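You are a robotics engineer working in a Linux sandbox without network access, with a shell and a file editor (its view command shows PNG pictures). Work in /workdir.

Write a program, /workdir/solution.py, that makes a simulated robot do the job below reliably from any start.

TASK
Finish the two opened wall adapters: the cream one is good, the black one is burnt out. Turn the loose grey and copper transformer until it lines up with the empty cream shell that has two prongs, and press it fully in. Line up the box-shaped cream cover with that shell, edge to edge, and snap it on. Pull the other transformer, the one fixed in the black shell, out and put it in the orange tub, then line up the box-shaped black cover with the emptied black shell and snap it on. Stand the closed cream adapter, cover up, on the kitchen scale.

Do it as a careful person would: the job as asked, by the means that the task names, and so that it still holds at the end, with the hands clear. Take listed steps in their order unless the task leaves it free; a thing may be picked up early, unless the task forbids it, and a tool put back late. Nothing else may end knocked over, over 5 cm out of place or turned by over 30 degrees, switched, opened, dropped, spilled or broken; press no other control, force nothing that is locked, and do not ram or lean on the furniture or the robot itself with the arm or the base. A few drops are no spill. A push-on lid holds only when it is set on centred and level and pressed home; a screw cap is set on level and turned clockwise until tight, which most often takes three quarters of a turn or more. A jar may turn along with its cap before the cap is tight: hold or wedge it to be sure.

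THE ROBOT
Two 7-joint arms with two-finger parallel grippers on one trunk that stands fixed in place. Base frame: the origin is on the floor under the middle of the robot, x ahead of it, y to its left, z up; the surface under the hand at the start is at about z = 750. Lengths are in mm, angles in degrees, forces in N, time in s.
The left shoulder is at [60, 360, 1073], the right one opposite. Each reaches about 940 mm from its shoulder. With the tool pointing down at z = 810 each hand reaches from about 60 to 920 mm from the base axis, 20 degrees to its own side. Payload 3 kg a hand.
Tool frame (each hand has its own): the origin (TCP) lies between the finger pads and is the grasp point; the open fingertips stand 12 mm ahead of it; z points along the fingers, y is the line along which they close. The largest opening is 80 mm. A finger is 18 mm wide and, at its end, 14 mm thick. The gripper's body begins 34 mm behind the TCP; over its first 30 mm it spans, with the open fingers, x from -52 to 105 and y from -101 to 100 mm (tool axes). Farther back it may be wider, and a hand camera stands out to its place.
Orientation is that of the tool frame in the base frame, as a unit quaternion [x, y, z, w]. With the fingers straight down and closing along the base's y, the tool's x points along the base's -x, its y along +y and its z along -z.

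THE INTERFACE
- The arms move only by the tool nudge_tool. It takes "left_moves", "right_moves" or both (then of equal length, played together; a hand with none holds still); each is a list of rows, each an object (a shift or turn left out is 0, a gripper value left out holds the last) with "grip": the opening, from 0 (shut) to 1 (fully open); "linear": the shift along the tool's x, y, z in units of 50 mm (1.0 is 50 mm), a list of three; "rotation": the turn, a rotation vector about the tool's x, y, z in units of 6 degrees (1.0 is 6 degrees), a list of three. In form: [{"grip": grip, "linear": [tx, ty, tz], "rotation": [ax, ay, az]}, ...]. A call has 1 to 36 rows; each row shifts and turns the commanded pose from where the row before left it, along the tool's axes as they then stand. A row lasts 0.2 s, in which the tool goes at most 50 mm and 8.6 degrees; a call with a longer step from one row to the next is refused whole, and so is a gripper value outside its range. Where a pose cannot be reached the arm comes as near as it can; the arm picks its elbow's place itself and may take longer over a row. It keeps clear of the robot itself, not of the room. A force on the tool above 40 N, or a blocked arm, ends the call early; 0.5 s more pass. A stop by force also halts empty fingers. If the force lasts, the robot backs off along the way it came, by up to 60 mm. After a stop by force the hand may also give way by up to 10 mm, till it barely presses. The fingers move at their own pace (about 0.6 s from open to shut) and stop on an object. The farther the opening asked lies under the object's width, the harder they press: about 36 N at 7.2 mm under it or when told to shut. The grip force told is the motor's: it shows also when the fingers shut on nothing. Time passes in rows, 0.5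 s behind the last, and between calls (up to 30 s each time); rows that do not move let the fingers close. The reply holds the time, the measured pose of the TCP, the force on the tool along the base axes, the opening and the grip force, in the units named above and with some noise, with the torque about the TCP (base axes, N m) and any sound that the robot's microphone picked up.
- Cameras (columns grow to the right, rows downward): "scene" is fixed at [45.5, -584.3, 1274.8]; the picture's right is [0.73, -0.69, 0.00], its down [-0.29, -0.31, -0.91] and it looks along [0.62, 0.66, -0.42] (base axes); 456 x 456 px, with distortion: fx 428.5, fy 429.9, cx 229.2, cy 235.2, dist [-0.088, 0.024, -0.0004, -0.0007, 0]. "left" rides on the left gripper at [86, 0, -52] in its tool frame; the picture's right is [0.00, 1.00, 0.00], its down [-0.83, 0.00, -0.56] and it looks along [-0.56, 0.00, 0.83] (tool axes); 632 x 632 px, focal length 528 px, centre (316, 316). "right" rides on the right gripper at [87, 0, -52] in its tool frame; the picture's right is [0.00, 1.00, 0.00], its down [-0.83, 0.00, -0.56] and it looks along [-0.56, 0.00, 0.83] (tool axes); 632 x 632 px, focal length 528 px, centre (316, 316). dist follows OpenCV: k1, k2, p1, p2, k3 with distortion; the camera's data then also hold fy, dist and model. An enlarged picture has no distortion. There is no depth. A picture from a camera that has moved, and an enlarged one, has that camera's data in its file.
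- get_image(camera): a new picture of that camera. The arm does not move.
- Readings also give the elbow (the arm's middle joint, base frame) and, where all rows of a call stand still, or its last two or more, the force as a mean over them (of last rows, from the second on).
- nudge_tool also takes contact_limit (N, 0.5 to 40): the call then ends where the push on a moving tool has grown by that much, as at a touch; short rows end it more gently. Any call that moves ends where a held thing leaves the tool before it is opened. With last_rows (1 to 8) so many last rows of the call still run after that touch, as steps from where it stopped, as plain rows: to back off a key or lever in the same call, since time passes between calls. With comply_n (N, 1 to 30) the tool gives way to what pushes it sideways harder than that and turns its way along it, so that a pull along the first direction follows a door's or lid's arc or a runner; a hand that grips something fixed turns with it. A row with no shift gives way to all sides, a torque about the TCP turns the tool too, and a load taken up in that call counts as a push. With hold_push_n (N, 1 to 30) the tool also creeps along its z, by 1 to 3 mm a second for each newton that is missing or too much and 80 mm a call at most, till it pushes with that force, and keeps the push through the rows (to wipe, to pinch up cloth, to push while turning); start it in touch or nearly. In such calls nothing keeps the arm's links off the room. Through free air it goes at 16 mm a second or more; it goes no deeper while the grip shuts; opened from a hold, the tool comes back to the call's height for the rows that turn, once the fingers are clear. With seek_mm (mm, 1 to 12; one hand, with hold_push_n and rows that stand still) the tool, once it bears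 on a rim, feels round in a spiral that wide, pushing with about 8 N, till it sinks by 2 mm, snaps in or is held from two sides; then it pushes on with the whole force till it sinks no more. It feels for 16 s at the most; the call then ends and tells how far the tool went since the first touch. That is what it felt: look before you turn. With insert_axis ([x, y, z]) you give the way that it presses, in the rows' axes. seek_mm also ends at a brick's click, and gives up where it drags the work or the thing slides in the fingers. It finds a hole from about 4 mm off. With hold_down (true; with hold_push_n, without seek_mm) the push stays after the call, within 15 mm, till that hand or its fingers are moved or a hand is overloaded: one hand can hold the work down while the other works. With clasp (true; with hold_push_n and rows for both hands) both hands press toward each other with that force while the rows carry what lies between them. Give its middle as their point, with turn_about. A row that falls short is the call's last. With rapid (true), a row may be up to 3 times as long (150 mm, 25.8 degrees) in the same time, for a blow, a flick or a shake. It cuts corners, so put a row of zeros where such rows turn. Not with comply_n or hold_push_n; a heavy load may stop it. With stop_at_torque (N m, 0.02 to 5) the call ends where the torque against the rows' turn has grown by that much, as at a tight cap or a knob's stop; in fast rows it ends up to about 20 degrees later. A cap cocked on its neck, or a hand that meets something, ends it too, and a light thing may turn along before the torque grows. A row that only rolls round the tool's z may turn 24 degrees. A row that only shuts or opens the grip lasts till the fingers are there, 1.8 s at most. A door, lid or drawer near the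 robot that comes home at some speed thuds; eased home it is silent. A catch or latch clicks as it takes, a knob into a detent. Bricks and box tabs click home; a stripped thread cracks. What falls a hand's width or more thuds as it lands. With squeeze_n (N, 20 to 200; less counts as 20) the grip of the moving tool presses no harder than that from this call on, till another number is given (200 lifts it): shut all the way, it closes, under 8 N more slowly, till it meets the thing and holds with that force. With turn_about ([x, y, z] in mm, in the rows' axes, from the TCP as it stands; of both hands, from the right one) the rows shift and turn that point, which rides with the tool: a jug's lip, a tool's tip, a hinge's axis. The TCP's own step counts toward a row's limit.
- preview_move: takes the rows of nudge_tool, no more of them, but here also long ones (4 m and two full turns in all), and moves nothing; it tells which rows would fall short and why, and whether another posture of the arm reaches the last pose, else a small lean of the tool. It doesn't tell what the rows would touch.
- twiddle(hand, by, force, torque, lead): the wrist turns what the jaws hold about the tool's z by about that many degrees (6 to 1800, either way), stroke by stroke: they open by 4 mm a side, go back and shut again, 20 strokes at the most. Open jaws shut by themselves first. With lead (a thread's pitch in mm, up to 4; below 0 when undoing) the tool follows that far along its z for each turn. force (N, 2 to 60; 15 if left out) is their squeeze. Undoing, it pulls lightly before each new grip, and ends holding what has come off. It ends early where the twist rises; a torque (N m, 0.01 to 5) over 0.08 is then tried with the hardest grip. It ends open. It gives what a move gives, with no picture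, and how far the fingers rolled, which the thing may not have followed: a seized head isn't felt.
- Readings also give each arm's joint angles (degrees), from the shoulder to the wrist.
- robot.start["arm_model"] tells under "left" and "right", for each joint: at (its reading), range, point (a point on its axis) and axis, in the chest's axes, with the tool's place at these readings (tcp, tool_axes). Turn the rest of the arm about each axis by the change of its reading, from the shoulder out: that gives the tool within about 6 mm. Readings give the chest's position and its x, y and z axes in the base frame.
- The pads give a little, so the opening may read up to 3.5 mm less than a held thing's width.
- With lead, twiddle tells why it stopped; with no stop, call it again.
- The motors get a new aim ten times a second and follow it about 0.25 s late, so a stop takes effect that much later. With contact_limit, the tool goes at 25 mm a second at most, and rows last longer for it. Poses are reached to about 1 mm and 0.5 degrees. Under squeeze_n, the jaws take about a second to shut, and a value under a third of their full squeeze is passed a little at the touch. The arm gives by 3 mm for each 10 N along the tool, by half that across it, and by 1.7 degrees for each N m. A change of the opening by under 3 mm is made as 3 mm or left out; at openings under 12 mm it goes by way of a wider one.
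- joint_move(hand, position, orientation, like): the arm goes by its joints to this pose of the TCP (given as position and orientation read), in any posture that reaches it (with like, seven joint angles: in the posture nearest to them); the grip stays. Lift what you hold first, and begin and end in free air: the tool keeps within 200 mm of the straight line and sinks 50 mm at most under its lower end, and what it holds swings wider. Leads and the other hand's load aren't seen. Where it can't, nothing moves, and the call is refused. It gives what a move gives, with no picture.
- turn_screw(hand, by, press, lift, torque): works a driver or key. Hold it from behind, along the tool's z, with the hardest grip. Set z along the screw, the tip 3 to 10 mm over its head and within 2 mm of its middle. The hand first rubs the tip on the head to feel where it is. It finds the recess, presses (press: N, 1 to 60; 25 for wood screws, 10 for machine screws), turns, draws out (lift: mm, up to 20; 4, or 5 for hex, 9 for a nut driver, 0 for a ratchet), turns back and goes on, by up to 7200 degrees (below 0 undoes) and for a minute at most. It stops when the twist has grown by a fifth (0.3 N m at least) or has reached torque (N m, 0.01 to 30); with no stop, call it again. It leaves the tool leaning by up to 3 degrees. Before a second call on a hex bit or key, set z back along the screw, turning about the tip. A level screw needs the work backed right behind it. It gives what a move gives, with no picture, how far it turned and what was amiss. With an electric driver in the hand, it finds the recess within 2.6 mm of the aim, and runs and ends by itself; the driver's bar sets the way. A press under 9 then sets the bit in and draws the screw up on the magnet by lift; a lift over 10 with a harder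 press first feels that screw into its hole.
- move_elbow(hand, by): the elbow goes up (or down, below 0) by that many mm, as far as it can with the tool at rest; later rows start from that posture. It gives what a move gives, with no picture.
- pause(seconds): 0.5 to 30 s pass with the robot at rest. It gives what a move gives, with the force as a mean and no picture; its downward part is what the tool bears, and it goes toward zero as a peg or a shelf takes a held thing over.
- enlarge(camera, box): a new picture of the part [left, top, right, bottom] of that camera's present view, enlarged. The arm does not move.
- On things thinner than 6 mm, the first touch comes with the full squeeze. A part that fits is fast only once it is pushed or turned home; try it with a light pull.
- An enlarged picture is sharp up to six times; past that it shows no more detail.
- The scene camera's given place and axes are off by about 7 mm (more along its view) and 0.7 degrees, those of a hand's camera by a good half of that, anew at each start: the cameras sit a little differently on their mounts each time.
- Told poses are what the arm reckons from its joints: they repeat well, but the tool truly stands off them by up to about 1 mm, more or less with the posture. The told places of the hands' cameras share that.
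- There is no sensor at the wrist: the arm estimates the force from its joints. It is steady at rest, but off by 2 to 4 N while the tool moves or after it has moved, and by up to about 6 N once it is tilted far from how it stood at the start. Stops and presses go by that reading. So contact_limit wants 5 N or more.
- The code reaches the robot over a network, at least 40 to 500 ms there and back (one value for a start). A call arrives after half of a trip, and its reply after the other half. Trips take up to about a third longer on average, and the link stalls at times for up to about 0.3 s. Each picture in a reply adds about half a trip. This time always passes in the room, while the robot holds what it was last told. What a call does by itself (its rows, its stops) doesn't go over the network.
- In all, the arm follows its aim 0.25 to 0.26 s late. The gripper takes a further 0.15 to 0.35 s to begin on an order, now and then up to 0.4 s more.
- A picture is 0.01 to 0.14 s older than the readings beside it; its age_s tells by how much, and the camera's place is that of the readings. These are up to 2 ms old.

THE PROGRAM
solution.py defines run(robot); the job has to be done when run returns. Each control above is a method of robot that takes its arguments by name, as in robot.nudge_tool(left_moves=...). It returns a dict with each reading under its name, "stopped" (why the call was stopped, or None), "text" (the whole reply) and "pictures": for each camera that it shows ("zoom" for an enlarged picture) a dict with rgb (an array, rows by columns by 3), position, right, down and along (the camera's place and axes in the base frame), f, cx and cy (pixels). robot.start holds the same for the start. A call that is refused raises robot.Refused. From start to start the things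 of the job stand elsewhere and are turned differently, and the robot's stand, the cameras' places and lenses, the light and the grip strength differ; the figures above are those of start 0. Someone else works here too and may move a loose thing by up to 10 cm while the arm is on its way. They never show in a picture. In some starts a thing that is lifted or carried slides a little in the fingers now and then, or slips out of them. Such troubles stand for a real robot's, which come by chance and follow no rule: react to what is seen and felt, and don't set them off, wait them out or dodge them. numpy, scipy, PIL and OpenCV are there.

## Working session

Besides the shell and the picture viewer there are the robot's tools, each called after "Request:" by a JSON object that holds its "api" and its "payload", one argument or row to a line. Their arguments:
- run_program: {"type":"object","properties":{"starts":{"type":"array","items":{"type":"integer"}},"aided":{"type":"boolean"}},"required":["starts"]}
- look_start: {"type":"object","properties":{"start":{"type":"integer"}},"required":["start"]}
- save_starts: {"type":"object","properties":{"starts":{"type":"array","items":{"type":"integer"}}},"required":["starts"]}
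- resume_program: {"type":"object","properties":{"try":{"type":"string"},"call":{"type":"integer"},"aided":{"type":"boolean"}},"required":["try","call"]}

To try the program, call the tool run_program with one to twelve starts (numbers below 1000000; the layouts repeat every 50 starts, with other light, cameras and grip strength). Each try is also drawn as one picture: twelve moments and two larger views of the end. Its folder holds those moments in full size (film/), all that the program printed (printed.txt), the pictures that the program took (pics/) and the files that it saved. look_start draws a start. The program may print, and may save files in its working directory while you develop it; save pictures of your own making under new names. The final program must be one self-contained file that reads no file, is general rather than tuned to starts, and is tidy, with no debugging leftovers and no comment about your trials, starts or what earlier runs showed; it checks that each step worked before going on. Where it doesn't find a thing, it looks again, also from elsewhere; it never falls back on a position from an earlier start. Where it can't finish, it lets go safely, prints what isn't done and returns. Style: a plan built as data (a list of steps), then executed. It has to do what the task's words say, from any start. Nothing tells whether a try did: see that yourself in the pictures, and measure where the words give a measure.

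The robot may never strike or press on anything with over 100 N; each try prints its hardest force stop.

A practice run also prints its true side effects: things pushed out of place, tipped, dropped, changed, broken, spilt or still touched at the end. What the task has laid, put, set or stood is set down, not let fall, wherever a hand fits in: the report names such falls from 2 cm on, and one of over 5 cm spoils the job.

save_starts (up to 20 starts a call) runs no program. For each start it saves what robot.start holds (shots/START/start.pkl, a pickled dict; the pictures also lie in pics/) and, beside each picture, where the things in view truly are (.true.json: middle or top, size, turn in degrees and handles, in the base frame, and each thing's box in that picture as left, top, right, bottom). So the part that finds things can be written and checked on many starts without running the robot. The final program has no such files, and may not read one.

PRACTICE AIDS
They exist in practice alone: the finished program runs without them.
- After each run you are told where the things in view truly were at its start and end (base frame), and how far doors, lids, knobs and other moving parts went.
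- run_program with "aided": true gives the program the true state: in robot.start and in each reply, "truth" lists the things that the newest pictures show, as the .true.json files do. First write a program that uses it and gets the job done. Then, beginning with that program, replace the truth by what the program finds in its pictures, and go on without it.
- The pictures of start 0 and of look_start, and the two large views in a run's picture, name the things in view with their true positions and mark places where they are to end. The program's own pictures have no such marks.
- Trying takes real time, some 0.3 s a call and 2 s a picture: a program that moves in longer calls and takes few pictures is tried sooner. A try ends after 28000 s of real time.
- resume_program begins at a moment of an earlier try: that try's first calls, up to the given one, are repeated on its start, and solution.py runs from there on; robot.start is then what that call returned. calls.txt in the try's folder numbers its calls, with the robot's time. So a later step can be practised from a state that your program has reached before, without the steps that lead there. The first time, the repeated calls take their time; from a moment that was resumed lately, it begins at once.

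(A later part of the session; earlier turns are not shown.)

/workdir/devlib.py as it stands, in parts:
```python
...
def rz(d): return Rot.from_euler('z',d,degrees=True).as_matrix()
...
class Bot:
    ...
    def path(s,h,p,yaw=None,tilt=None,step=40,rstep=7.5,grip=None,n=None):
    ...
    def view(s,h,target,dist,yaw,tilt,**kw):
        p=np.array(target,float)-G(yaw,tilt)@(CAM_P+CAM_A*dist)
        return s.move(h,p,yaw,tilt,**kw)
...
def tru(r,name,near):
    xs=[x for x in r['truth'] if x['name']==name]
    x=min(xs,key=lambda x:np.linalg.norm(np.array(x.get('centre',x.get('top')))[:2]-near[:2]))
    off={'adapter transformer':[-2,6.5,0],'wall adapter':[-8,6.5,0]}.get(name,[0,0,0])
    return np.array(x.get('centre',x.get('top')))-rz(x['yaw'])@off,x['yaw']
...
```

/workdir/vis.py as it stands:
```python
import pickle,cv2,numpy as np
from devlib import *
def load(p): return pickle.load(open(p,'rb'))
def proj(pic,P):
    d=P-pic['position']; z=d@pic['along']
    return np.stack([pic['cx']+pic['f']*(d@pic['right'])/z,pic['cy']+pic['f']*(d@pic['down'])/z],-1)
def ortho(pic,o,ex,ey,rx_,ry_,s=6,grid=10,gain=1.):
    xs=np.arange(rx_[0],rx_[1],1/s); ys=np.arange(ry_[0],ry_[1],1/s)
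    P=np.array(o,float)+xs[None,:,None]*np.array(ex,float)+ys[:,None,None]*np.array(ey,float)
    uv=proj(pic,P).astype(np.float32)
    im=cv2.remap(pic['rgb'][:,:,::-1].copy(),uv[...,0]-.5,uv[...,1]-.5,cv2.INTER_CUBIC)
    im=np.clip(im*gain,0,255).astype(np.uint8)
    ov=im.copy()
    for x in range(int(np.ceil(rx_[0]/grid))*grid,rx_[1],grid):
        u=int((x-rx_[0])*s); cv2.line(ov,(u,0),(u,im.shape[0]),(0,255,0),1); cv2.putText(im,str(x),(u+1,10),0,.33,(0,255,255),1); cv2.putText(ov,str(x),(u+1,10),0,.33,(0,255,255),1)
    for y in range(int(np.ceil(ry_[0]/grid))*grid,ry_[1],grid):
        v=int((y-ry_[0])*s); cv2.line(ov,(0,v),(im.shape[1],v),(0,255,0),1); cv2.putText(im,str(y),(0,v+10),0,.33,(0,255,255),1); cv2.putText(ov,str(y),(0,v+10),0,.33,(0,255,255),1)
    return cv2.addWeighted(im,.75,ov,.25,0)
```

View /workdir/my/m.png

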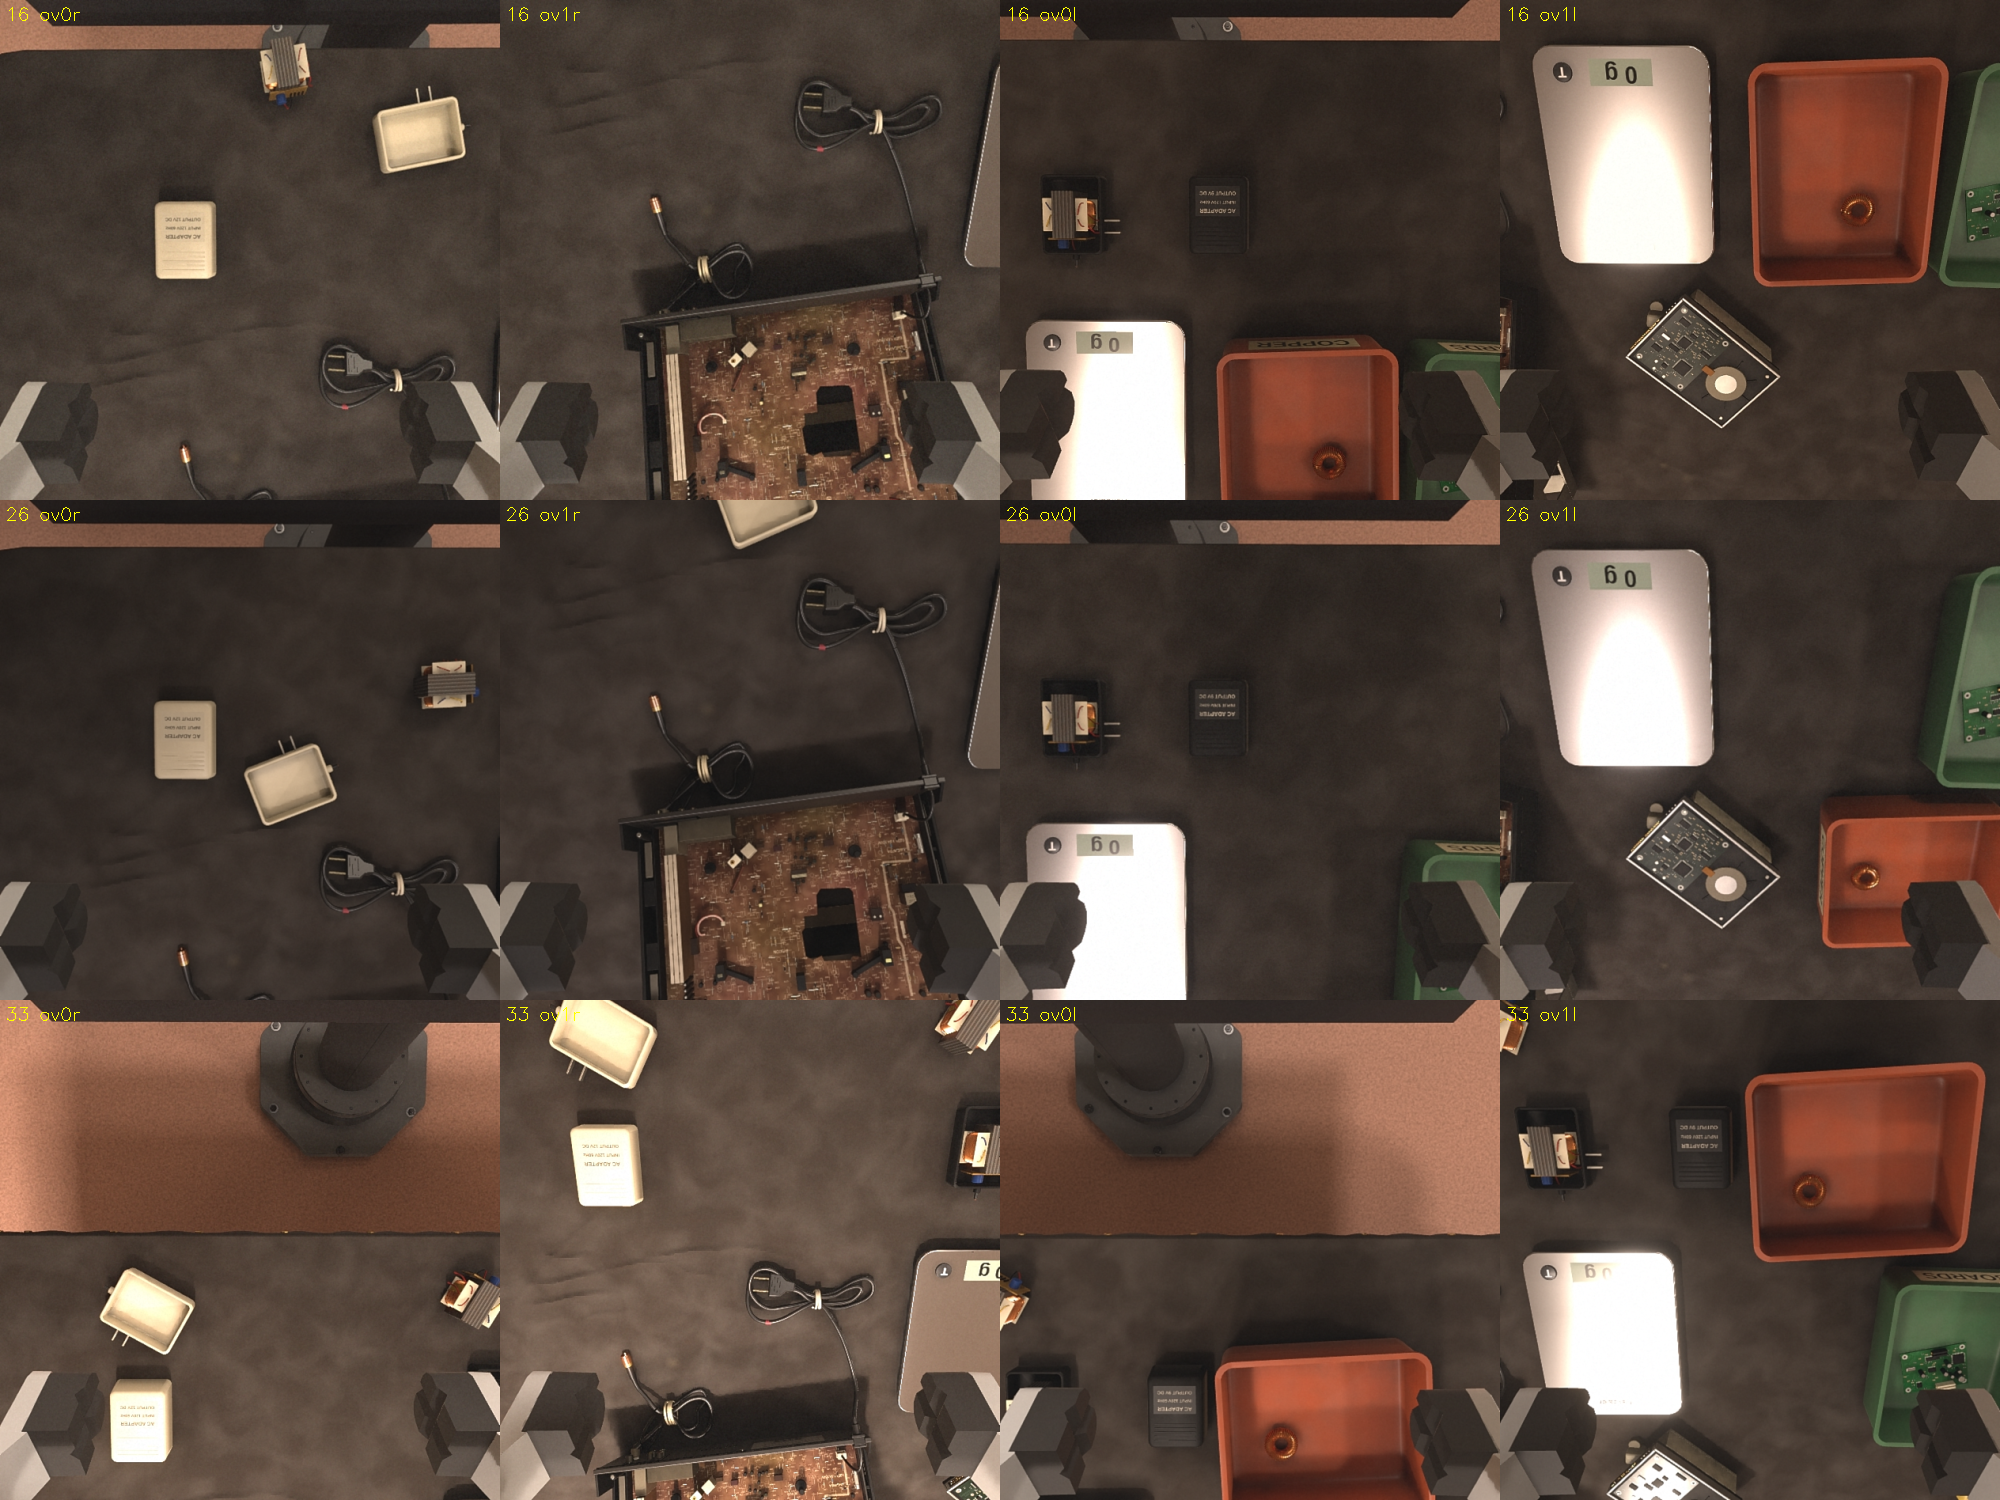

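```bash
cd /workdir && cat runs/009_start3/solution.py && cut -c1-170 runs/009_start3/printed.txt | head -40; ls runs/009_start3
cat > solution.py <<'E'
import sys,time; sys.path.insert(0,'/workdir')
from devlib import *
def run(robot):
    b=Bot(robot)
    for p,y,t in [([600,-100,790],30,0),([900,50,790],0,0),([500,-300,790],-130,0),([253,-213,788],10,0),([253,-213,788],190,0)]:
        rows,R=b.path('right',p,y,t,step=300,rstep=50)
        t0=time.time(); r=robot.preview_move(right_moves=rows)
        print(round(time.time()-t0,2),len(rows),{k:v for k,v in r.items() if k!='truth'})
E
```

```text
import sys; sys.path.insert(0,'/workdir')
from devlib import *
def run(robot):
    out=sys.stdout; sys.stdout=open('log.txt','w')
    b=Bot(robot)
    c=min([x for x in robot.start['truth'] if x['name']=='adapter transformer'],key=lambda x:-x['centre'][2])
    c,_=tru(robot.start,'adapter transformer',np.array(c['centre'])); c[2]=750; c[0]-=1; c[1]-=1
    b.move('left',c+[0,0,90],0,0,grip=.8)
    b.move('left',c+[0,0,37],0,0,contact_limit=8)
    b.grip('left',0)
    b.move('left',c+[0,0,45]); b.move('left',c+[0,0,45],35,0); b.move('left',c+[0,0,37],step=4); b.grip('left',.8)
    b.move('left',c+[0,0,100])
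    Q=rz(35)
    H=c+Q@[-14,0,17]; P=c+Q@[10,0,39]
    b.move('left',P+Q@[60,0,70],35,55); b.pic('left','pre')
    b.move('right',H+Q@[-40,0,80],35,-28,grip=1); b.pic('right','preh')
    b.move('right',H+Q@[-20,0,38],35,-28)
    b.move('right',H,35,-28,contact_limit=8)
    b.grip('right',0)
    b.move('left',P+Q@[30,0,25])
    b.move('left',P,35,55,contact_limit=8)
    b.grip('left',0); b.call('pause',seconds=1)
    T(b.pic('left','g'),c); b.pic('right','g2'); b.pic('scene','sc')
    f0=b.last['left_wrist_force'][2]; f=0
    b.move('right',b.cmd['right'][0]+[0,0,-4])
    for i in range(16):
        if b.last['right_wrist_force'][2]<30: b.move('right',b.cmd['right'][0]+[0,0,-1.],verbose=False)
        creep(b,'left',1.2,1,99)
        if 'pop' in b.last['text']: break
        f=b.last['left_wrist_force'][2]-f0
        print('R',b.last['right_position'],b.last['right_wrist_force'])
    T(b.pic('left'),c)
    sys.stdout.flush(); sys.stdout=out
    print('RESULT',i,round(f,1),b.last['left_gripper_width'],b.last['left_gripper_force']); T(b.pic('left'),c)
RESULT 2 -5.4 43.9 37.9
      transformer [555, 77, 775] y-54.0 t3 | wall [552, 81, 761] y-55.0 t0
calls.txt
film
film.png
g.pkl
g2.pkl
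log.txt
pics
pre.pkl
preh.pkl
printed.txt
sc.pkl
solution.py
```

Request:
{"api": "run_program", "payload": {
  "starts": [16]
}}

```text
start 16: the program ran to its end; ended at 2 s after 5 calls; force stops 0; side effects: none; picture: runs/014_start16/film.png
truly, at the start (base frame, mm): adapter transformer middle [253.0, -213.0, 769.0], turned -80.0 degrees; cream adapter shell top [312.0, -77.0, 753.0], turned 11.0 degrees; wall adapter middle [303.0, -72.0, 761.0], turned 11.0 degrees; adapter transformer middle [408.0, 73.0, 772.0], turned -90.0 degrees; copper tub middle [630.0, 310.0, 782.0], turned -88.0 degrees; wall adapter middle [407.0, 78.0, 761.0], turned -90.0 degrees; kitchen scale pan top [638.0, 100.0, 768.0], turned -90.0 degrees; bundled power cord middle [568.0, -102.0, 763.0], turned -90.0 degrees; adapter cover middle [420.0, -320.0, 765.0], turned -90.0 degrees; small copper coil middle [670.0, 340.0, 760.0], turned -90.0 degrees; gold cable connector middle [673.0, -322.0, 756.0], turned -167.0 degrees; antenna cable end middle [710.0, -305.0, 761.0]; cord strain relief middle [719.0, -47.0, 818.0], turned -81.0 degrees; kitchen scale middle [620.0, 100.0, 759.0], turned -90.0 degrees; adapter cover middle [400.0, 220.0, 765.0], turned -90.0 degrees; antenna lead middle [757.0, -296.0, 774.0]
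truly, at the end (base frame, mm): adapter transformer middle [253.0, -213.0, 769.0], turned -80.0 degrees; cream adapter shell top [312.0, -77.0, 753.0], turned 11.0 degrees; wall adapter middle [303.0, -72.0, 761.0], turned 11.0 degrees; adapter transformer middle [408.0, 73.0, 772.0], turned -90.0 degrees; copper tub middle [630.0, 310.0, 782.0], turned -88.0 degrees; wall adapter middle [407.0, 78.0, 761.0], turned -90.0 degrees; kitchen scale pan top [638.0, 100.0, 768.0], turned -90.0 degrees; bundled power cord middle [568.0, -102.0, 763.0], turned -90.0 degrees; adapter cover middle [420.0, -320.0, 765.0], turned -90.0 degrees; small copper coil middle [670.0, 340.0, 760.0], turned -90.0 degrees; gold cable connector middle [673.0, -322.0, 756.0], turned -167.0 degrees; antenna cable end middle [710.0, -305.0, 761.0]; cord strain relief middle [719.0, -47.0, 818.0], turned -81.0 degrees; kitchen scale middle [620.0, 100.0, 759.0], turned -90.0 degrees; adapter cover middle [400.0, 220.0, 765.0], turned -90.0 degrees; antenna lead middle [757.0, -296.0, 774.0]
0.28 1 {'stopped': None, 'text': 'every row is in reach', 'every row is in reach': '', 'pictures': {}}
0.49 2 {'stopped': None, 'text': 'right hand would fall short: row 2 (row 2: the arm is stretched; short by 149.0 mm and 0.0 degrees; no clear posture reaches the last pose from here)', 'right hand would fall short': 'row 2 (row 2: the arm is stretched; short by 149.0 mm and 0.0 degrees; no clear posture reaches the last pose from here)', 'pictures': {}}
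0.34 3 {'stopped': None, 'text': 'every row is in reach', 'every row is in reach': '', 'pictures': {}}
0.35 2 {'stopped': None, 'text': 'every row is in reach', 'every row is in reach': '', 'pictures': {}}
0.58 4 {'stopped': None, 'text': 'every row is in reach', 'every row is in reach': '', 'pictures': {}}
```

```bash
cd /workdir && python3 - <<'E'
from vis import *
def o(n,c,yaw,z,gain=1.,r=(-50,50),ry_=(-58,62)):
    d=load(f'runs/003_start0/{n}.pkl'); Q=rz(yaw)
    return ortho(d['pic'],[c[0],c[1],z],Q[:,0],-Q[:,1],r,ry_,s=6,gain=gain)
d=load('runs/003_start0/tr_top.pkl'); c,y=tru(d,'adapter transformer',np.array([555,-201])); print(c,y)
ims=[o('tr_top',c,y,784),o('shell_top',[477,-69],-89,772),o('cov_top',[620,-370],-90,780),o('bs_top',[600,20],-90,772,3.),o('bc_top',[600,170],-90,780,3.),o('tr_top',c,y,788,2.)]
cv2.imwrite('my/m.png',np.vstack([np.hstack(ims[:3]),np.hstack(ims[3:])]))
E
```

```text
[ 560.04576409 -196.44036572  769.        ] 115.0
```

View /workdir/my/m.png

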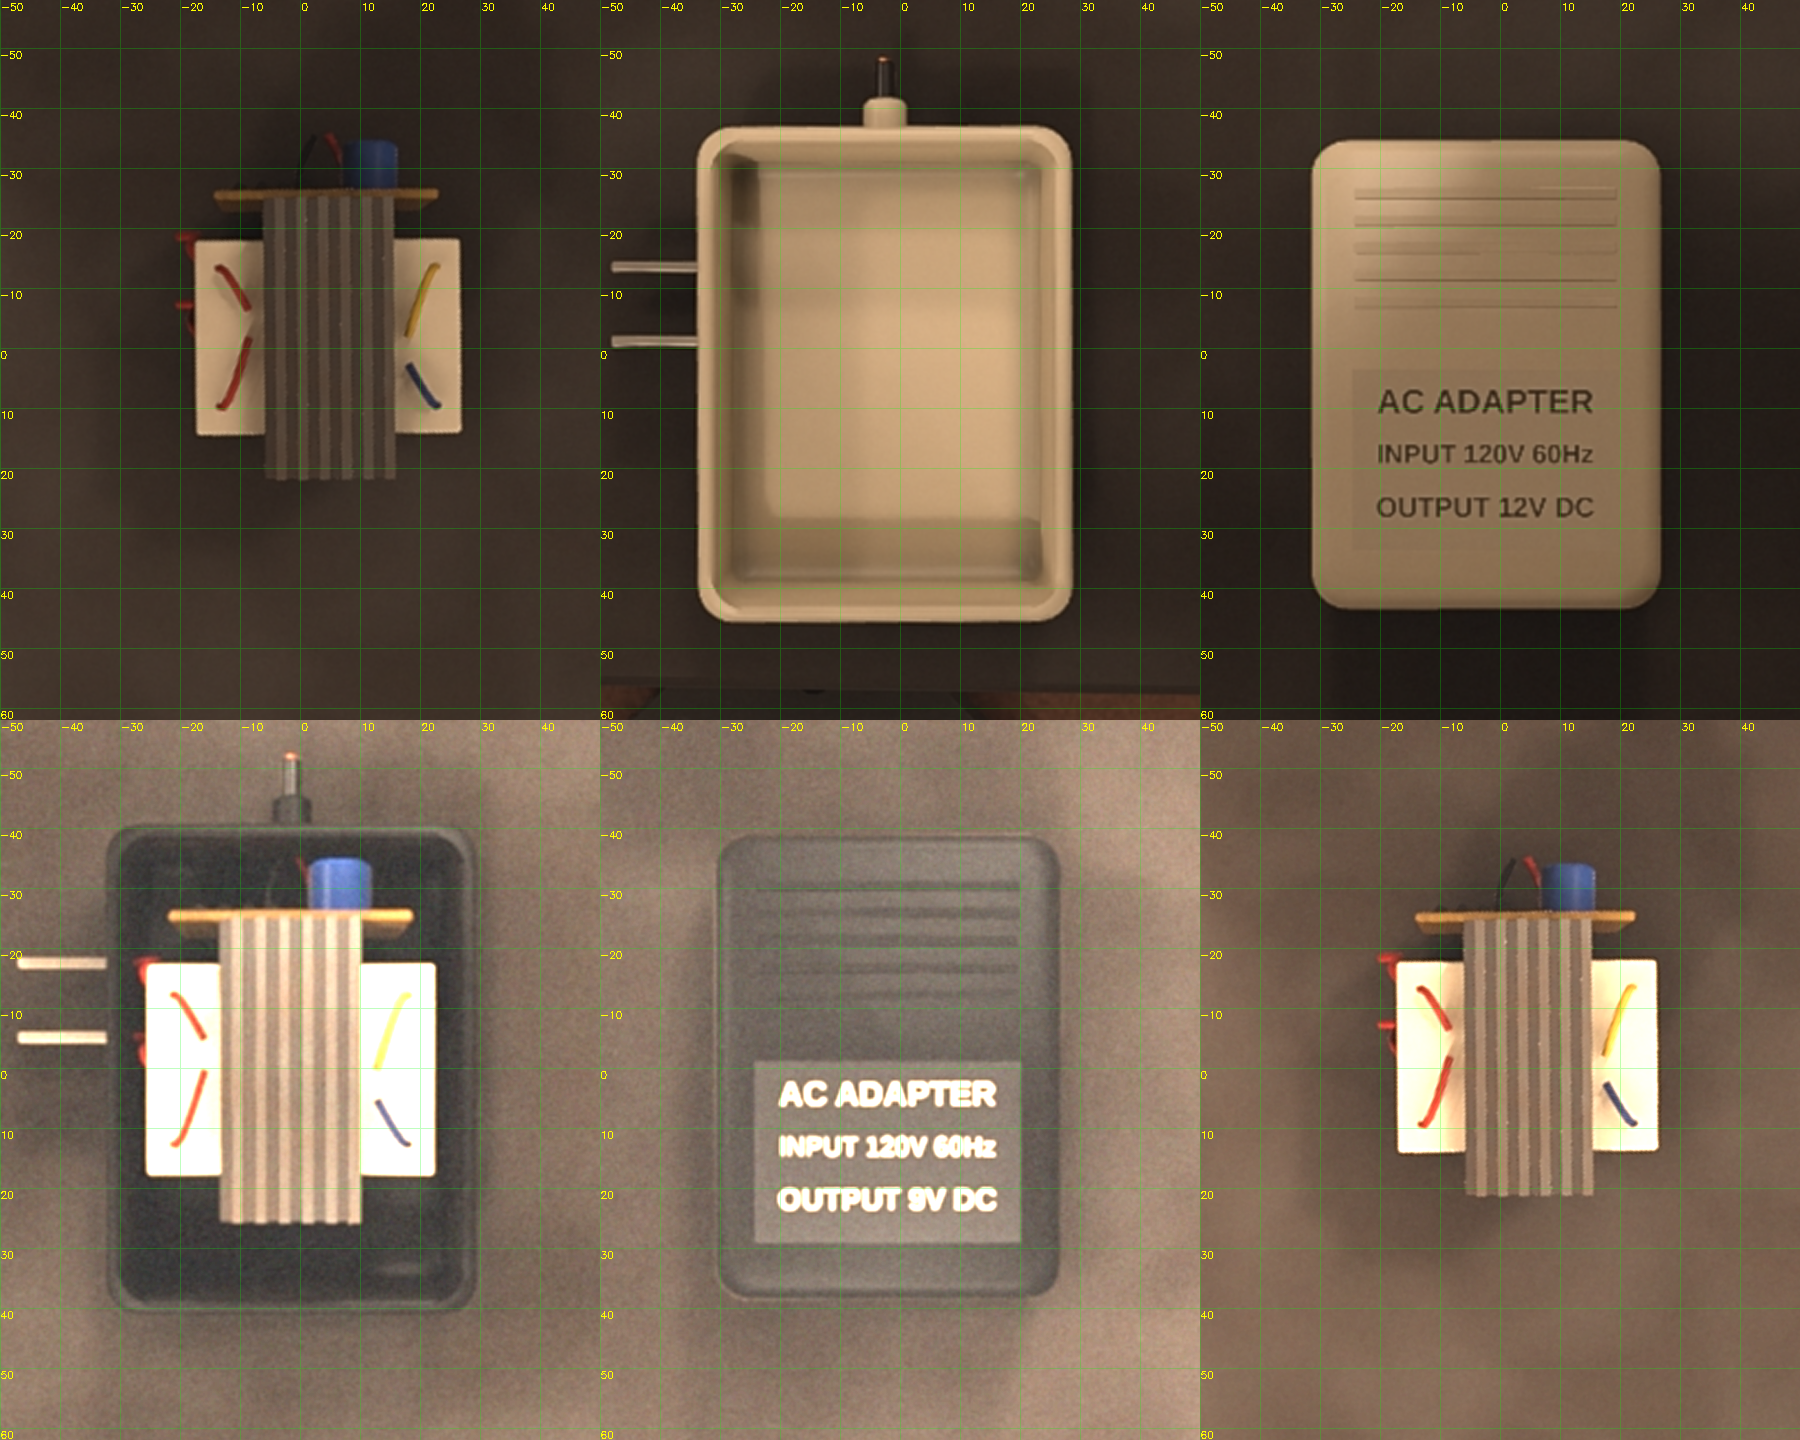

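```bash
mkdir -p /workdir/src && cd /workdir && cat > src/a_geometry.py <<'E'
"""Finish two opened wall adapters with a two-armed robot.

The job is the list PLAN at the end of this file. Things are found by fitting solid models to
the hand cameras' pictures, and every grasp and every set-down begins with a fresh look.
Lengths are in mm, angles in degrees, forces in N. Poses are 4 x 4 matrices in the base frame.
"""
import itertools
from dataclasses import dataclass, field

import cv2
import numpy as np
from scipy.optimize import least_squares
from scipy.spatial import ConvexHull
from scipy.spatial.transform import Rotation

TABLE = 750.0


class Trouble(Exception):
    """An action did not work out; it may be tried again."""


# ---------------------------------------------------------------------------------------- poses

def shift(x=0.0, y=0.0, z=0.0):
    pose = np.eye(4)
    pose[:3, 3] = x, y, z
    return pose


def turn(x=0.0, y=0.0, z=0.0):
    """The pose of a rotation vector."""
    pose = np.eye(4)
    pose[:3, :3] = cv2.Rodrigues(np.radians([x, y, z]).astype(float))[0]
    return pose


def twist(values):
    return shift(*values[:3]) @ turn(*values[3:])


def invert(pose):
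    return np.linalg.inv(pose)


def transform(pose, points):
    return points @ pose[:3, :3].T + pose[:3, 3]


def rotation_vector(pose):
    return Rotation.from_matrix(pose[:3, :3]).as_rotvec(degrees=True)


def heading(pose):
    """The turn about the vertical, read from the pose's y axis."""
    return np.degrees(np.arctan2(-pose[0, 1], pose[1, 1]))


def lean(pose):
    return np.degrees(np.arccos(np.clip(pose[2, 2], -1, 1)))


def apart(a, b):
    """The distance and the angle between two poses."""
    return np.linalg.norm(a[:3, 3] - b[:3, 3]), np.linalg.norm(rotation_vector(invert(a) @ b))


def within(a, b, distance, angle):
    d, t = apart(a, b)
    return d <= distance and t <= angle


def pointing_down(yaw=0.0, tilt=0.0):
    """Fingers down. At yaw 0 the camera is on the robot's side; a positive tilt raises it."""
    return turn(z=yaw) @ turn(y=180 + tilt)


E
cat > src/b_shapes.py <<'E'
# --------------------------------------------------------------------------------------- shapes

MAT = (62, 52, 46)
CREAM = (205, 178, 138)
BLACK = (36, 34, 32)


class Solid:
    """A convex piece of one colour. The edges of traced pieces are looked for in pictures."""

    def __init__(self, corners, colour=(0, 0, 0), traced=True):
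        self.corners = np.array(corners, float)
        self.colour = np.array(colour, float)
        self.traced = traced
        self.hull = ConvexHull(self.corners)
        self.planes = np.unique(self.hull.equations.round(5), axis=0)

    def edge_pieces(self, length):
        """Short pieces of the edges: middle, half length as a vector, the two faces' normals."""
        normals = self.hull.equations[:, :3]
        for face, (vertices, neighbours) in enumerate(zip(self.hull.simplices, self.hull.neighbors)):
            for k, other in enumerate(neighbours):
                a, b = self.corners[np.delete(vertices, k)]
                size = np.linalg.norm(b - a)
                if other > face and size > 1.3 and normals[face] @ normals[other] < 0.9999:
                    count = int(np.ceil(size / length))
                    for i in range(count):
                        yield (a + (b - a) * (i + 0.5) / count, (b - a) / count / 2,
                               normals[face], normals[other])


class Shape:
    """A thing's model. Its origin is the middle of its underside; it is gripped along its x."""

    def __init__(self, solids, piece=5.0):
        self.solids = solids
        self.corners = np.vstack([s.corners for s in solids])
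        self.low, self.high = self.corners.min(0), self.corners.max(0)
        self.edges = np.array([e for s in solids if s.traced for e in s.edge_pieces(piece)])


def box(x, y, z, colour=(0, 0, 0), traced=True):
    return Solid(list(itertools.product(x, y, z)), colour, traced)


def rounded(levels, colour, centre=(0, 0), traced=True):
    """A piece with rounded corners; each level is (z, half width, half length, corner radius)."""
    arc = np.radians([0, 30, 60, 90])
    return Solid([(centre[0] + sx * (hx - r + r * np.cos(a)), centre[1] + sy * (hy - r + r * np.sin(a)), z)
                  for z, hx, hy, r in levels for a in arc for sx in (-1, 1) for sy in (-1, 1)],
                 colour, traced)


def patch(hx, hy, r, z, colour, centre=(0, 0), traced=True):
    """A mark on a level face."""
    return rounded([(z - 0.2, hx, hy, r), (z, hx, hy, r)], colour, centre, traced)


def wire(a, b, z, colour):
    return Solid([(x + dx, y + dy, h) for x, y in (a, b) for dx in (-0.6, 0.6) for dy in (-0.6, 0.6)
                  for h in (z, z + 1.2)], colour, traced=False)


def transformer_shape():
    flange, red = (215, 188, 148), (150, 45, 32)
    return Shape([
        box((-11, 11), (-24, 24), (0, 38), (100, 85, 74)),
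        box((-22.2, 22.2), (-16.3, 16.3), (32.5, 33.7), flange),
        box((-22.2, 22.2), (-16.3, 16.3), (4.3, 5.5), flange, traced=False),
        rounded([(z, 21, 15, 6) for z in (5.5, 32.5)], (175, 90, 45), traced=False),
        box((-19, 19), (24, 25.5), (4, 32), (135, 88, 38), traced=False),
        box((3, 12), (25.5, 34), (15, 24), (45, 62, 115), traced=False),
        wire((-18, 11.5), (-13, 4.5), 33.7, red), wire((-13, 0), (-18, -11.5), 33.7, red),
        wire((18, 11.5), (13, 0), 33.7, (180, 130, 35)), wire((13, -4.5), (18, -11.5), 33.7, (45, 50, 75))])


def shell_shape(colour, inside):
    prong = (160, 145, 130)
    return Shape([
        rounded([(0, 28, 38, 4), (3, 30, 40, 6), (22, 31, 41, 6)], colour),
        patch(28, 38, 3.5, 22.05, inside, traced=False),
        box((-47, -30), (6.7, 8.3), (8, 14.3), prong), box((-47, -30), (19.2, 20.8), (8, 14.3), prong),
        box((-3.5, 3.5), (40, 47), (8, 15), colour, traced=False)])


def cover_shape(colour, label, print_):
    lines = [box((-18, 18), (y - h, y + h), (30, 30.1), print_) for y, h in ((-4.4, 2), (-13.2, 1.5), (-22, 1.6))]
    return Shape([
        rounded([(0, 31, 41, 6), (26, 29.5, 39.5, 6), (29, 28.3, 38.3, 5), (30, 26, 36, 3)], colour),
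        box((-22, 22), (-29, 1), (29.9, 30.05), label), *lines])


TRANSFORMER = transformer_shape()
CREAM_SHELL = shell_shape(CREAM, (170, 145, 108))
BLACK_SHELL = shell_shape(BLACK, (24, 22, 21))
CREAM_COVER = cover_shape(CREAM, (195, 170, 132), (140, 118, 88))
BLACK_COVER = cover_shape(BLACK, (52, 48, 45), (105, 95, 85))
TUB = Shape([rounded([(0, 74, 91.5, 10), (60, 80, 97.5, 13), (65, 82.5, 100, 15)], (185, 90, 58)),
             patch(76, 93.5, 9, 65.05, (145, 65, 42), traced=False)], piece=14)
SCALE = Shape([rounded([(0, 83, 108, 18), (17, 85, 110, 20), (18, 84, 109, 19)], (205, 185, 175)),
               patch(29, 13, 0.5, 18.05, (150, 145, 110), (0, -86), traced=False),
               patch(9, 9, 8.9, 18.05, (75, 65, 60), (55, -86), traced=False)], piece=14)


def gripper_boxes(opening):
    """The gripper as boxes in the tool frame, (x range, y range, z range) each; fingers first."""
    gap = opening / 2
    finger = [((-9, 9), (gap, gap + 14), (-6, 12)), ((-10, 10), (gap + 2, gap + 24), (-23, -5)),
              ((-10, 10), (gap + 10, gap + 28), (-35, -21))]
    fingers = [(x, (s * y[0], s * y[1]), z) for s in (-1, 1) for x, y, z in finger]
    return fingers + [((-19, 19), (-101, 101), (-60, -34)), ((-27, 27), (-101, 101), (-92, -60)),
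                      ((-31, 31), (-90, 90), (-108, -92)), ((-44, 44), (-44, 44), (-250, -108)),
                      ((-52, -30), (-16, 16), (-85, -45)), ((30, 85), (-6, 6), (-92, -66)),
                      ((76, 108), (-13, 13), (-80, -48))]


def cast(origin, rays, placed):
    """Follow rays into placed shapes: the depth, colour and index of what each ray meets."""
    depth = np.full(len(rays), np.inf)
    colour = np.tile(np.array(MAT, float), (len(rays), 1))
    owner = np.full(len(rays), -1)
    for index, (shape, pose) in enumerate(placed):
        start, local = transform(invert(pose), origin), rays @ pose[:3, :3]
        for solid in shape.solids:
            slope = local @ solid.planes[:, :3].T + 1e-12
            reach = -(solid.planes[:, :3] @ start + solid.planes[:, 3]) / slope
            entries = np.where(slope < 0, reach, -np.inf)
            entry = entries.max(1)
            hit = (entry > 0) & (entry < np.where(slope > 0, reach, np.inf).min(1)) & (entry < depth)
            upward = solid.planes[entries[hit].argmax(1), :3] @ pose[2, :3]
            depth[hit], owner[hit] = entry[hit], index
            colour[hit] = solid.colour * (0.7 + 0.3 * upward[:, None])
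    return depth, colour, owner


E
cat > src/c_vision.py <<'E'
# --------------------------------------------------------------------------------------- vision

ON_TABLE = (0, 1, 5)     # freedoms of a standing thing: along x and y, and about z
IN_FINGERS = (1, 2, 3)   # freedoms of a held thing: along y and z, and about x
ALL_FREEDOMS = tuple(range(6))


class View:
    """One picture of a hand camera."""

    def __init__(self, picture, tool, opening, mount):
        self.rgb = np.asarray(picture["rgb"], np.float32)
        self.focal = picture["f"]
        self.centre = np.array([picture["cx"], picture["cy"]]) - 0.5
        self.told = np.eye(4)
        self.told[:3] = np.column_stack([picture[k] for k in ("right", "down", "along", "position")])
        self.tool, self.opening = tool, opening
        self.remount(mount)

    def remount(self, mount):
        """Apply the correction of the camera's told place, and mark what the fingers hide."""
        self.camera = self.told @ mount
        self.origin = self.camera[:3, 3]
        self.open_view = np.ones(self.rgb.shape[:2], np.float32)
        for ranges in gripper_boxes(self.opening)[:6]:
            corners = transform(self.tool, np.array(list(itertools.product(*ranges)), float))
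            cv2.fillConvexPoly(self.open_view, cv2.convexHull(self.project(corners).astype(np.int32)), 0)
        self.open_view = cv2.erode(self.open_view, np.ones((21, 21)))

    def project(self, points, camera=None):
        camera = self.camera if camera is None else camera
        local = (points - camera[:3, 3]) @ camera[:3, :3]
        return self.centre + self.focal * local[..., :2] / np.maximum(local[..., 2:], 1.0)

    def rays(self, pixels):
        """Rays scaled so that a distance along them is the depth in the picture."""
        return np.column_stack([(pixels - self.centre) / self.focal, np.ones(len(pixels))]) @ self.camera[:3, :3].T

    def depth(self, points):
        return (points - self.origin) @ self.camera[:3, 2]

    def sample(self, pixels, image=None):
        image = self.rgb if image is None else image
        grid = np.clip(pixels, -9, 9999).astype(np.float32).reshape(pixels.shape[0], -1, 2)
        values = cv2.remap(image, grid, None, cv2.INTER_LINEAR)
        return values.reshape(pixels.shape[:-1] + image.shape[2:])

    def sees(self, pixels):
        return self.sample(pixels, self.open_view) > 0.99

    def plan_view(self, xs, ys, z, cell):
        """The level plane at height z seen from above (rows along y), and where it is seen."""
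        pixels = self.project(np.stack([*np.meshgrid(xs, ys), np.full((len(ys), len(xs)), z)], -1))
        blur = 0.4 * cell * self.focal / max(self.origin[2] - z, 80)
        return self.sample(pixels, cv2.GaussianBlur(self.rgb, (0, 0), blur)), self.sees(pixels)

    def covered(self, z, cell):
        """Grid lines over the part of the plane at height z that the picture shows well."""
        rays = self.rays(np.array(list(itertools.product(np.linspace(0, self.rgb.shape[0], 5), repeat=2))))
        drop = self.origin[2] - z
        spots = self.origin[:2] + rays[:, :2] * (drop / np.maximum(-rays[:, 2:], 0.45))
        return [np.arange(a, b, cell) for a, b in zip(spots.min(0), spots.max(0))]


def stepped(pose, freedoms, values):
    """A pose moved in its own axes along some of its six freedoms."""
    full = np.zeros(6)
    full[list(freedoms)] = values
    return pose @ twist(full)


class Outline:
    """The edges that a placed shape should show, and the picture's contrast across each of them."""

    def __init__(self, view, shape, pose, others, reach):
        self.view, self.pose = view, pose
        middle, half, first, second = shape.edges.transpose(1, 0, 2)
        toward = transform(invert(pose), view.origin) - middle
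        faces = np.stack([(first * toward).sum(1) > 0, (second * toward).sum(1) > 0])
        keep = (faces[0] != faces[1]) | (faces[0] & ((first * second).sum(1) < 0.3))
        middle, half = middle[keep], half[keep]
        points = transform(pose, middle)
        pixels = view.project(points)
        along = view.project(transform(pose, middle + half)) - pixels
        length = np.linalg.norm(along, axis=1) + 1e-6
        across = along[:, ::-1] * [1, -1] / length[:, None]
        probes = np.vstack([pixels + 0.7 * across, pixels - 0.7 * across])
        depth, colour, owner = cast(view.origin, view.rays(probes), [(shape, pose), *others])
        depth, colour, owner = depth.reshape(2, -1), colour.reshape(2, -1, 3), owner.reshape(2, -1)
        step = colour[0] - colour[1]
        contrast = np.linalg.norm(step, axis=1) / np.linalg.norm(colour.mean(0), axis=1)
        keep = ((depth.min(0) > view.depth(points) - 4) & (owner == 0).any(0) & (contrast > 0.25)
                & (length > 1) & view.sees(pixels + along) & view.sees(pixels - along))
        self.points, self.pixels, self.across = middle[keep], pixels[keep], across[keep]
        self.length = 2 * np.linalg.norm(half[keep], axis=1)
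        if keep.sum() < 8:
            raise Trouble("too little of the thing is in view")
        self.scale = view.focal / np.median(view.depth(points[keep]))
        span = int(max(reach * self.scale, 3)) + 3
        self.offsets = np.arange(-span, span + 1)
        grid = (self.pixels[:, None, None] + self.offsets[:, None, None] * self.across[:, None, None]
                + np.linspace(-0.8, 0.8, 7)[:, None] * along[keep][:, None, None])
        unit = np.abs(step[keep]) / np.abs(step[keep]).sum(1, keepdims=True)
        profile = np.einsum("nsc,nc->ns", view.sample(grid).mean(2), unit).astype(np.float32)
        slope = np.gradient(cv2.GaussianBlur(profile, (7, 1), 0.9), axis=1) * np.sign(step[keep].sum(1))[:, None]
        level = profile[:, span - 3:span + 4].mean(1, keepdims=True) + 10
        self.response = slope / level / (0.25 * contrast[keep][:, None])

    def misfit(self, pose, camera=None):
        """How far across its edge each point moves, in pixels, with another pose or camera."""
        return ((self.view.project(transform(pose, self.points), camera) - self.pixels) * self.across).sum(1)

    def best_on_grid(self, freedoms, ranges):
        """The pose, out of a grid along three freedoms, whose edges meet the most contrast."""
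        moves = np.array([self.misfit(stepped(self.pose, freedoms, step)) for step in np.eye(3)])
        grid = np.array(list(itertools.product(*[np.linspace(-r, r, 15) for r in ranges])))
        width = 2 * int(0.5 * self.scale * ranges[0] / 7) + 1
        support = cv2.dilate(np.tanh(2 * self.response).astype(np.float32), np.ones((1, width)))
        columns = np.clip(np.rint(grid @ moves).astype(int) - self.offsets[0], 0, len(self.offsets) - 1)
        total = support[np.arange(len(self.points)), columns] @ self.length / self.length.sum()
        total -= 0.02 * ((grid / ranges) ** 2).sum(1)
        return stepped(self.pose, freedoms, grid[total.argmax()])

    def peaks(self):
        """Where across each edge the picture has its step, and how far to trust that."""
        inner = self.response[:, 3:-3]
        column = (inner * (1 - 0.3 * (self.offsets[3:-3] / self.offsets[-4]) ** 2)).argmax(1) + 3
        a, b, c = (self.response[np.arange(len(column)), column + k] for k in (-1, 0, 1))
        is_peak = (b >= a) & (b >= c) & (b > 0.1)
        offset = self.offsets[column] + np.where(is_peak, 0.5 * (a - c) / np.minimum(a - 2 * b + c, -1e-6), 0)
        return offset, is_peak * np.tanh(2 * b) * self.length / self.length.max()

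    def refined(self, freedoms):
        """The best fitting pose, and the share of the edges that it finds in the picture."""
        offset, trust = self.peaks()
        moves = np.array([self.misfit(stepped(self.pose, freedoms, 0.1 * s)) * 10 for s in np.eye(len(freedoms))]).T
        step = np.zeros(len(freedoms))
        for softness in (3.0, 2.0, 1.2, 0.8, 0.8):
            weight = trust / (1 + ((moves @ step - offset) / softness) ** 2)
            step = np.linalg.solve(moves.T @ (weight[:, None] * moves) + 0.5 * np.eye(len(step)),
                                   moves.T @ (weight * offset))
        found = (np.abs(moves @ step - offset) < max(1.0, 0.5 * self.scale)) & (trust > 0)
        return stepped(self.pose, freedoms, step), self.length @ found / self.length.sum()


def fit(view, shape, pose, others, coarse=ON_TABLE, fine=ON_TABLE, ranges=(6.0, 6.0, 7.0)):
    """Draw a roughly known pose onto the picture's edges; gives it and the share of edges found."""
    size = np.abs(shape.corners[:, :2]).max()
    outline = Outline(view, shape, pose, others, ranges[0] + size * np.radians(ranges[2]))
    pose = outline.best_on_grid(coarse, np.array(ranges))
    for reach in (1.6, 1.0, 0.8):
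        pose, share = Outline(view, shape, pose, others, reach).refined(fine)
    return pose, share


def logarithm(rgb):
    return np.log(np.asarray(rgb, np.float32) + 12)


def likeness(view, shape, pose, others):
    """How well the picture's colours follow the placed shape's (up to 1), and the share in view."""
    hull = cv2.convexHull(view.project(transform(pose, shape.corners)).astype(np.float32))
    pitch = max(np.sqrt(cv2.contourArea(hull) / 3000), 1.0)
    low, high = hull[:, 0].min(0) - 6 * pitch, hull[:, 0].max(0) + 6 * pitch
    pixels = np.stack(np.meshgrid(*[np.arange(a, b, pitch) for a, b in zip(low, high)]), -1)
    _, colour, owner = cast(view.origin, view.rays(pixels.reshape(-1, 2)), [(shape, pose), *others])
    own = (owner == 0).reshape(pixels.shape[:2])
    seen = view.sees(pixels)
    near = (cv2.dilate(own.astype(np.uint8), np.ones((9, 9))) > 0) & seen
    if (own & seen).sum() < 100:
        return 0.0, 0.0
    shown = view.sample(pixels, cv2.GaussianBlur(view.rgb, (0, 0), 0.4 * pitch))
    drawn = colour.reshape(shown.shape)
    a, b = (logarithm(cv2.GaussianBlur(image.astype(np.float32), (0, 0), 0.7))[near] for image in (drawn, shown))
    a, b = a - a.mean(0), b - b.mean(0)
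    gain = np.sqrt((b * b).sum() / (a * a).sum())
    match = (a * b).sum() / np.sqrt((a * a).sum() * (b * b).sum() + 1e-9)
    return match * min(1.0, 1.8 * gain, 2.2 / gain), (own & seen).sum() * pitch ** 2 / cv2.contourArea(hull)


def candidates(view, placed, count=4):
    """Poses at which a placed group, shifted and turned on the table, resembles the picture."""
    anchor = placed[0][1]
    corners = np.vstack([transform(pose, shape.corners) for shape, pose in placed])
    top = transform(anchor, placed[0][0].corners)[:, 2].max() - 3
    radius = np.linalg.norm(corners[:, :2] - anchor[:2, 3], axis=1).max() + 3
    cell = radius / 24
    axis = np.arange(-48.5, 49) * cell / 2
    above = np.append(anchor[:2, 3], 5000)
    spots = np.stack([*np.meshgrid(above[0] + axis, above[1] + axis), np.full((98, 98), top)], -1)
    drawn = cast(above, spots.reshape(-1, 3) - above, placed)[1].reshape(98, 98, 3).astype(np.float32)
    drawn = logarithm(cv2.GaussianBlur(cv2.resize(drawn, (49, 49), interpolation=cv2.INTER_AREA), (0, 0), 0.6))
    xs, ys = view.covered(top, cell)
    shown, seen = view.plan_view(xs, ys, top, cell)
    shown = logarithm(shown)
    shown[~seen] = np.percentile(shown[seen], 35, axis=0)
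    disc = (np.hypot(*np.mgrid[-24:25, -24:25]) <= 24).astype(np.float32)
    mean = cv2.filter2D(shown, -1, disc / disc.sum())
    spread = np.sqrt((cv2.filter2D(shown * shown, -1, disc / disc.sum()) - mean * mean).sum(2) + 0.02)
    padded = cv2.copyMakeBorder(shown, 24, 24, 24, 24, cv2.BORDER_REPLICATE)
    yaws, scores = np.arange(0, 360, 10), []
    for yaw in yaws:
        pattern = cv2.warpAffine(drawn, cv2.getRotationMatrix2D((24, 24), -float(yaw), 1), (49, 49),
                                 borderMode=cv2.BORDER_REPLICATE)
        pattern = (pattern - pattern[disc > 0].mean(0)) * disc[..., None]
        scores.append(cv2.matchTemplate(padded, pattern / np.linalg.norm(pattern), cv2.TM_CCORR))
    best, which = np.max(scores, 0) / spread / np.sqrt(disc.sum()), np.argmax(scores, 0)
    for _ in range(count):
        row, column = np.unravel_index(best.argmax(), best.shape)
        if best[row, column] < 0.25:
            return
        yield (shift(xs[column], ys[row]) @ turn(z=yaws[which[row, column]]) @ shift(*-anchor[:2, 3]) @ anchor,
               best[row, column])
        cv2.circle(best, (int(column), int(row)), 14, 0, -1)


E
cat > vt.py <<'E'
# offline helpers
import pickle,glob,time,sys
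exec(''.join(open(f).read() for f in sorted(glob.glob('/workdir/src/[abc]_*.py'))))
def loadview(f,mount=None):
    d=pickle.load(open(f,'rb')); p,R=d['pose']; T=np.eye(4); T[:3,:3]=R; T[:3,3]=p
    h='left' if np.allclose(d['last']['left_position'],p,atol=.5) else 'right'
    v=View(d['pic'],T,d['last'][h+'_gripper_width'],np.eye(4) if mount is None else mount); v.truth=d['truth']; v.h=h
    return v
def truths(truth):
    o=[]
    for x in truth or []:
        c=np.array(x.get('centre',x.get('top',[0,0,0])),float); n=x['name']
        if n=='adapter transformer': o.append(('T',shift(*c)@turn(z=x['yaw'])@shift(2.5,-7,-19)))
        if n=='wall adapter': o.append(('S',shift(*c)@turn(z=x['yaw'])@shift(8,-6.5,-11)))
        if n=='adapter cover': o.append(('C',shift(*c)@turn(z=x['yaw'])@shift(0,0,-15)))
        if n=='copper tub': o.append(('tub',shift(*c)@turn(z=x['yaw'])@shift(0,0,-32)))
        if n=='kitchen scale': o.append(('scale',shift(*c)@turn(z=x['yaw'])@shift(0,0,-9)))
    return o
def overlay(v,items,crop=True,size=600,gain=1.,text=''):
    k=4; im=cv2.resize(np.clip(v.rgb[:,:,::-1]*gain,0,255).astype(np.uint8),None,fx=k,fy=k,interpolation=cv2.INTER_CUBIC); U=[]
    im[cv2.resize(v.open_view,None,fx=k,fy=k)<.5,0]+=40
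    for shape,pose,others in items:
        try: o=Outline(v,shape,pose,others,1.)
        except Trouble: continue
        off,tr=o.peaks(); U.append(o.pixels)
        for p,a,f,t in zip(o.pixels,o.across,off,tr):
            q=(p+.5)*k; d=a[::-1]*[1,-1]*8
            cv2.line(im,tuple((q-d).astype(int)),tuple((q+d).astype(int)),(0,255,0) if t>0 and abs(f)<max(1,.5*o.scale) else (0,0,255),2)
    if crop and U:
        U=np.vstack(U)*k; c=(U.min(0)+U.max(0))/2; r=(U.max(0)-U.min(0)).max()*.62
        im=cv2.getRectSubPix(im,(int(2*r),int(2*r)),(float(c[0]),float(c[1])))
    im=cv2.resize(im,(size,size),interpolation=cv2.INTER_AREA); cv2.putText(im,text,(4,16),0,.5,(0,255,255),1)
    return im
def sheet(ims,c=4,f='my/m.png'):
    ims=list(ims)
    while len(ims)%c: ims.append(ims[0]*0)
    cv2.imwrite(f,np.vstack([np.hstack(ims[i:i+c]) for i in range(0,len(ims),c)]))
E
cat > t1.py <<'E'
from vt import *
ims=[]
for n,shape,z in [('tr_top',TRANSFORMER,0),('tr_a',TRANSFORMER,0),('tr_b',TRANSFORMER,0),('shell_top',CREAM_SHELL,0),('shell_a',CREAM_SHELL,0),('cov_top',CREAM_COVER,0),('cov_a',CREAM_COVER,0),('bc_top',BLACK_COVER,0),('bs_top',TRANSFORMER,3),('bs_a',BLACK_SHELL,0),('bs_b',BLACK_SHELL,0),('bs_top',BLACK_SHELL,0)]:
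    v=loadview(f'runs/003_start0/{n}.pkl'); t0=time.time()
    base=shift(z=TABLE+z); res=[]
    grp=lambda p:[(TRANSFORMER,p@shift(z=3))] if shape is BLACK_SHELL else []
    for p,sc in candidates(v,[(shape,base)]+grp(base),2):
        for fl in (0,180):
            q=p@turn(z=fl)
            try: q,share=fit(v,shape,q,grp(q))
            except Trouble: continue
            res.append((*likeness(v,shape,q,grp(q)),share,sc,q))
    res.sort(key=lambda r:-r[0]); q=res[0][-1]
    print(n,np.round(q[:2,3],1),round(heading(q),1),[tuple(np.round(r[:4],2).tolist()) for r in res],round(time.time()-t0,2))
    ims.append(overlay(v,[(shape,q,grp(q))],size=480,gain=2.5 if n[0]=='b' else 1,text=n))
sheet(ims)
E
python3 t1.py
```

```text
Traceback (most recent call last):
  File "/workdir/t1.py", line 4, in <module>
    v=loadview(f'runs/003_start0/{n}.pkl'); t0=time.time()
  File "/workdir/vt.py", line 6, in loadview
    h='left' if np.allclose(d['last']['left_position'],p,atol=.5) else 'right'
                            ~^^^^^^^^
KeyError: 'last'
```

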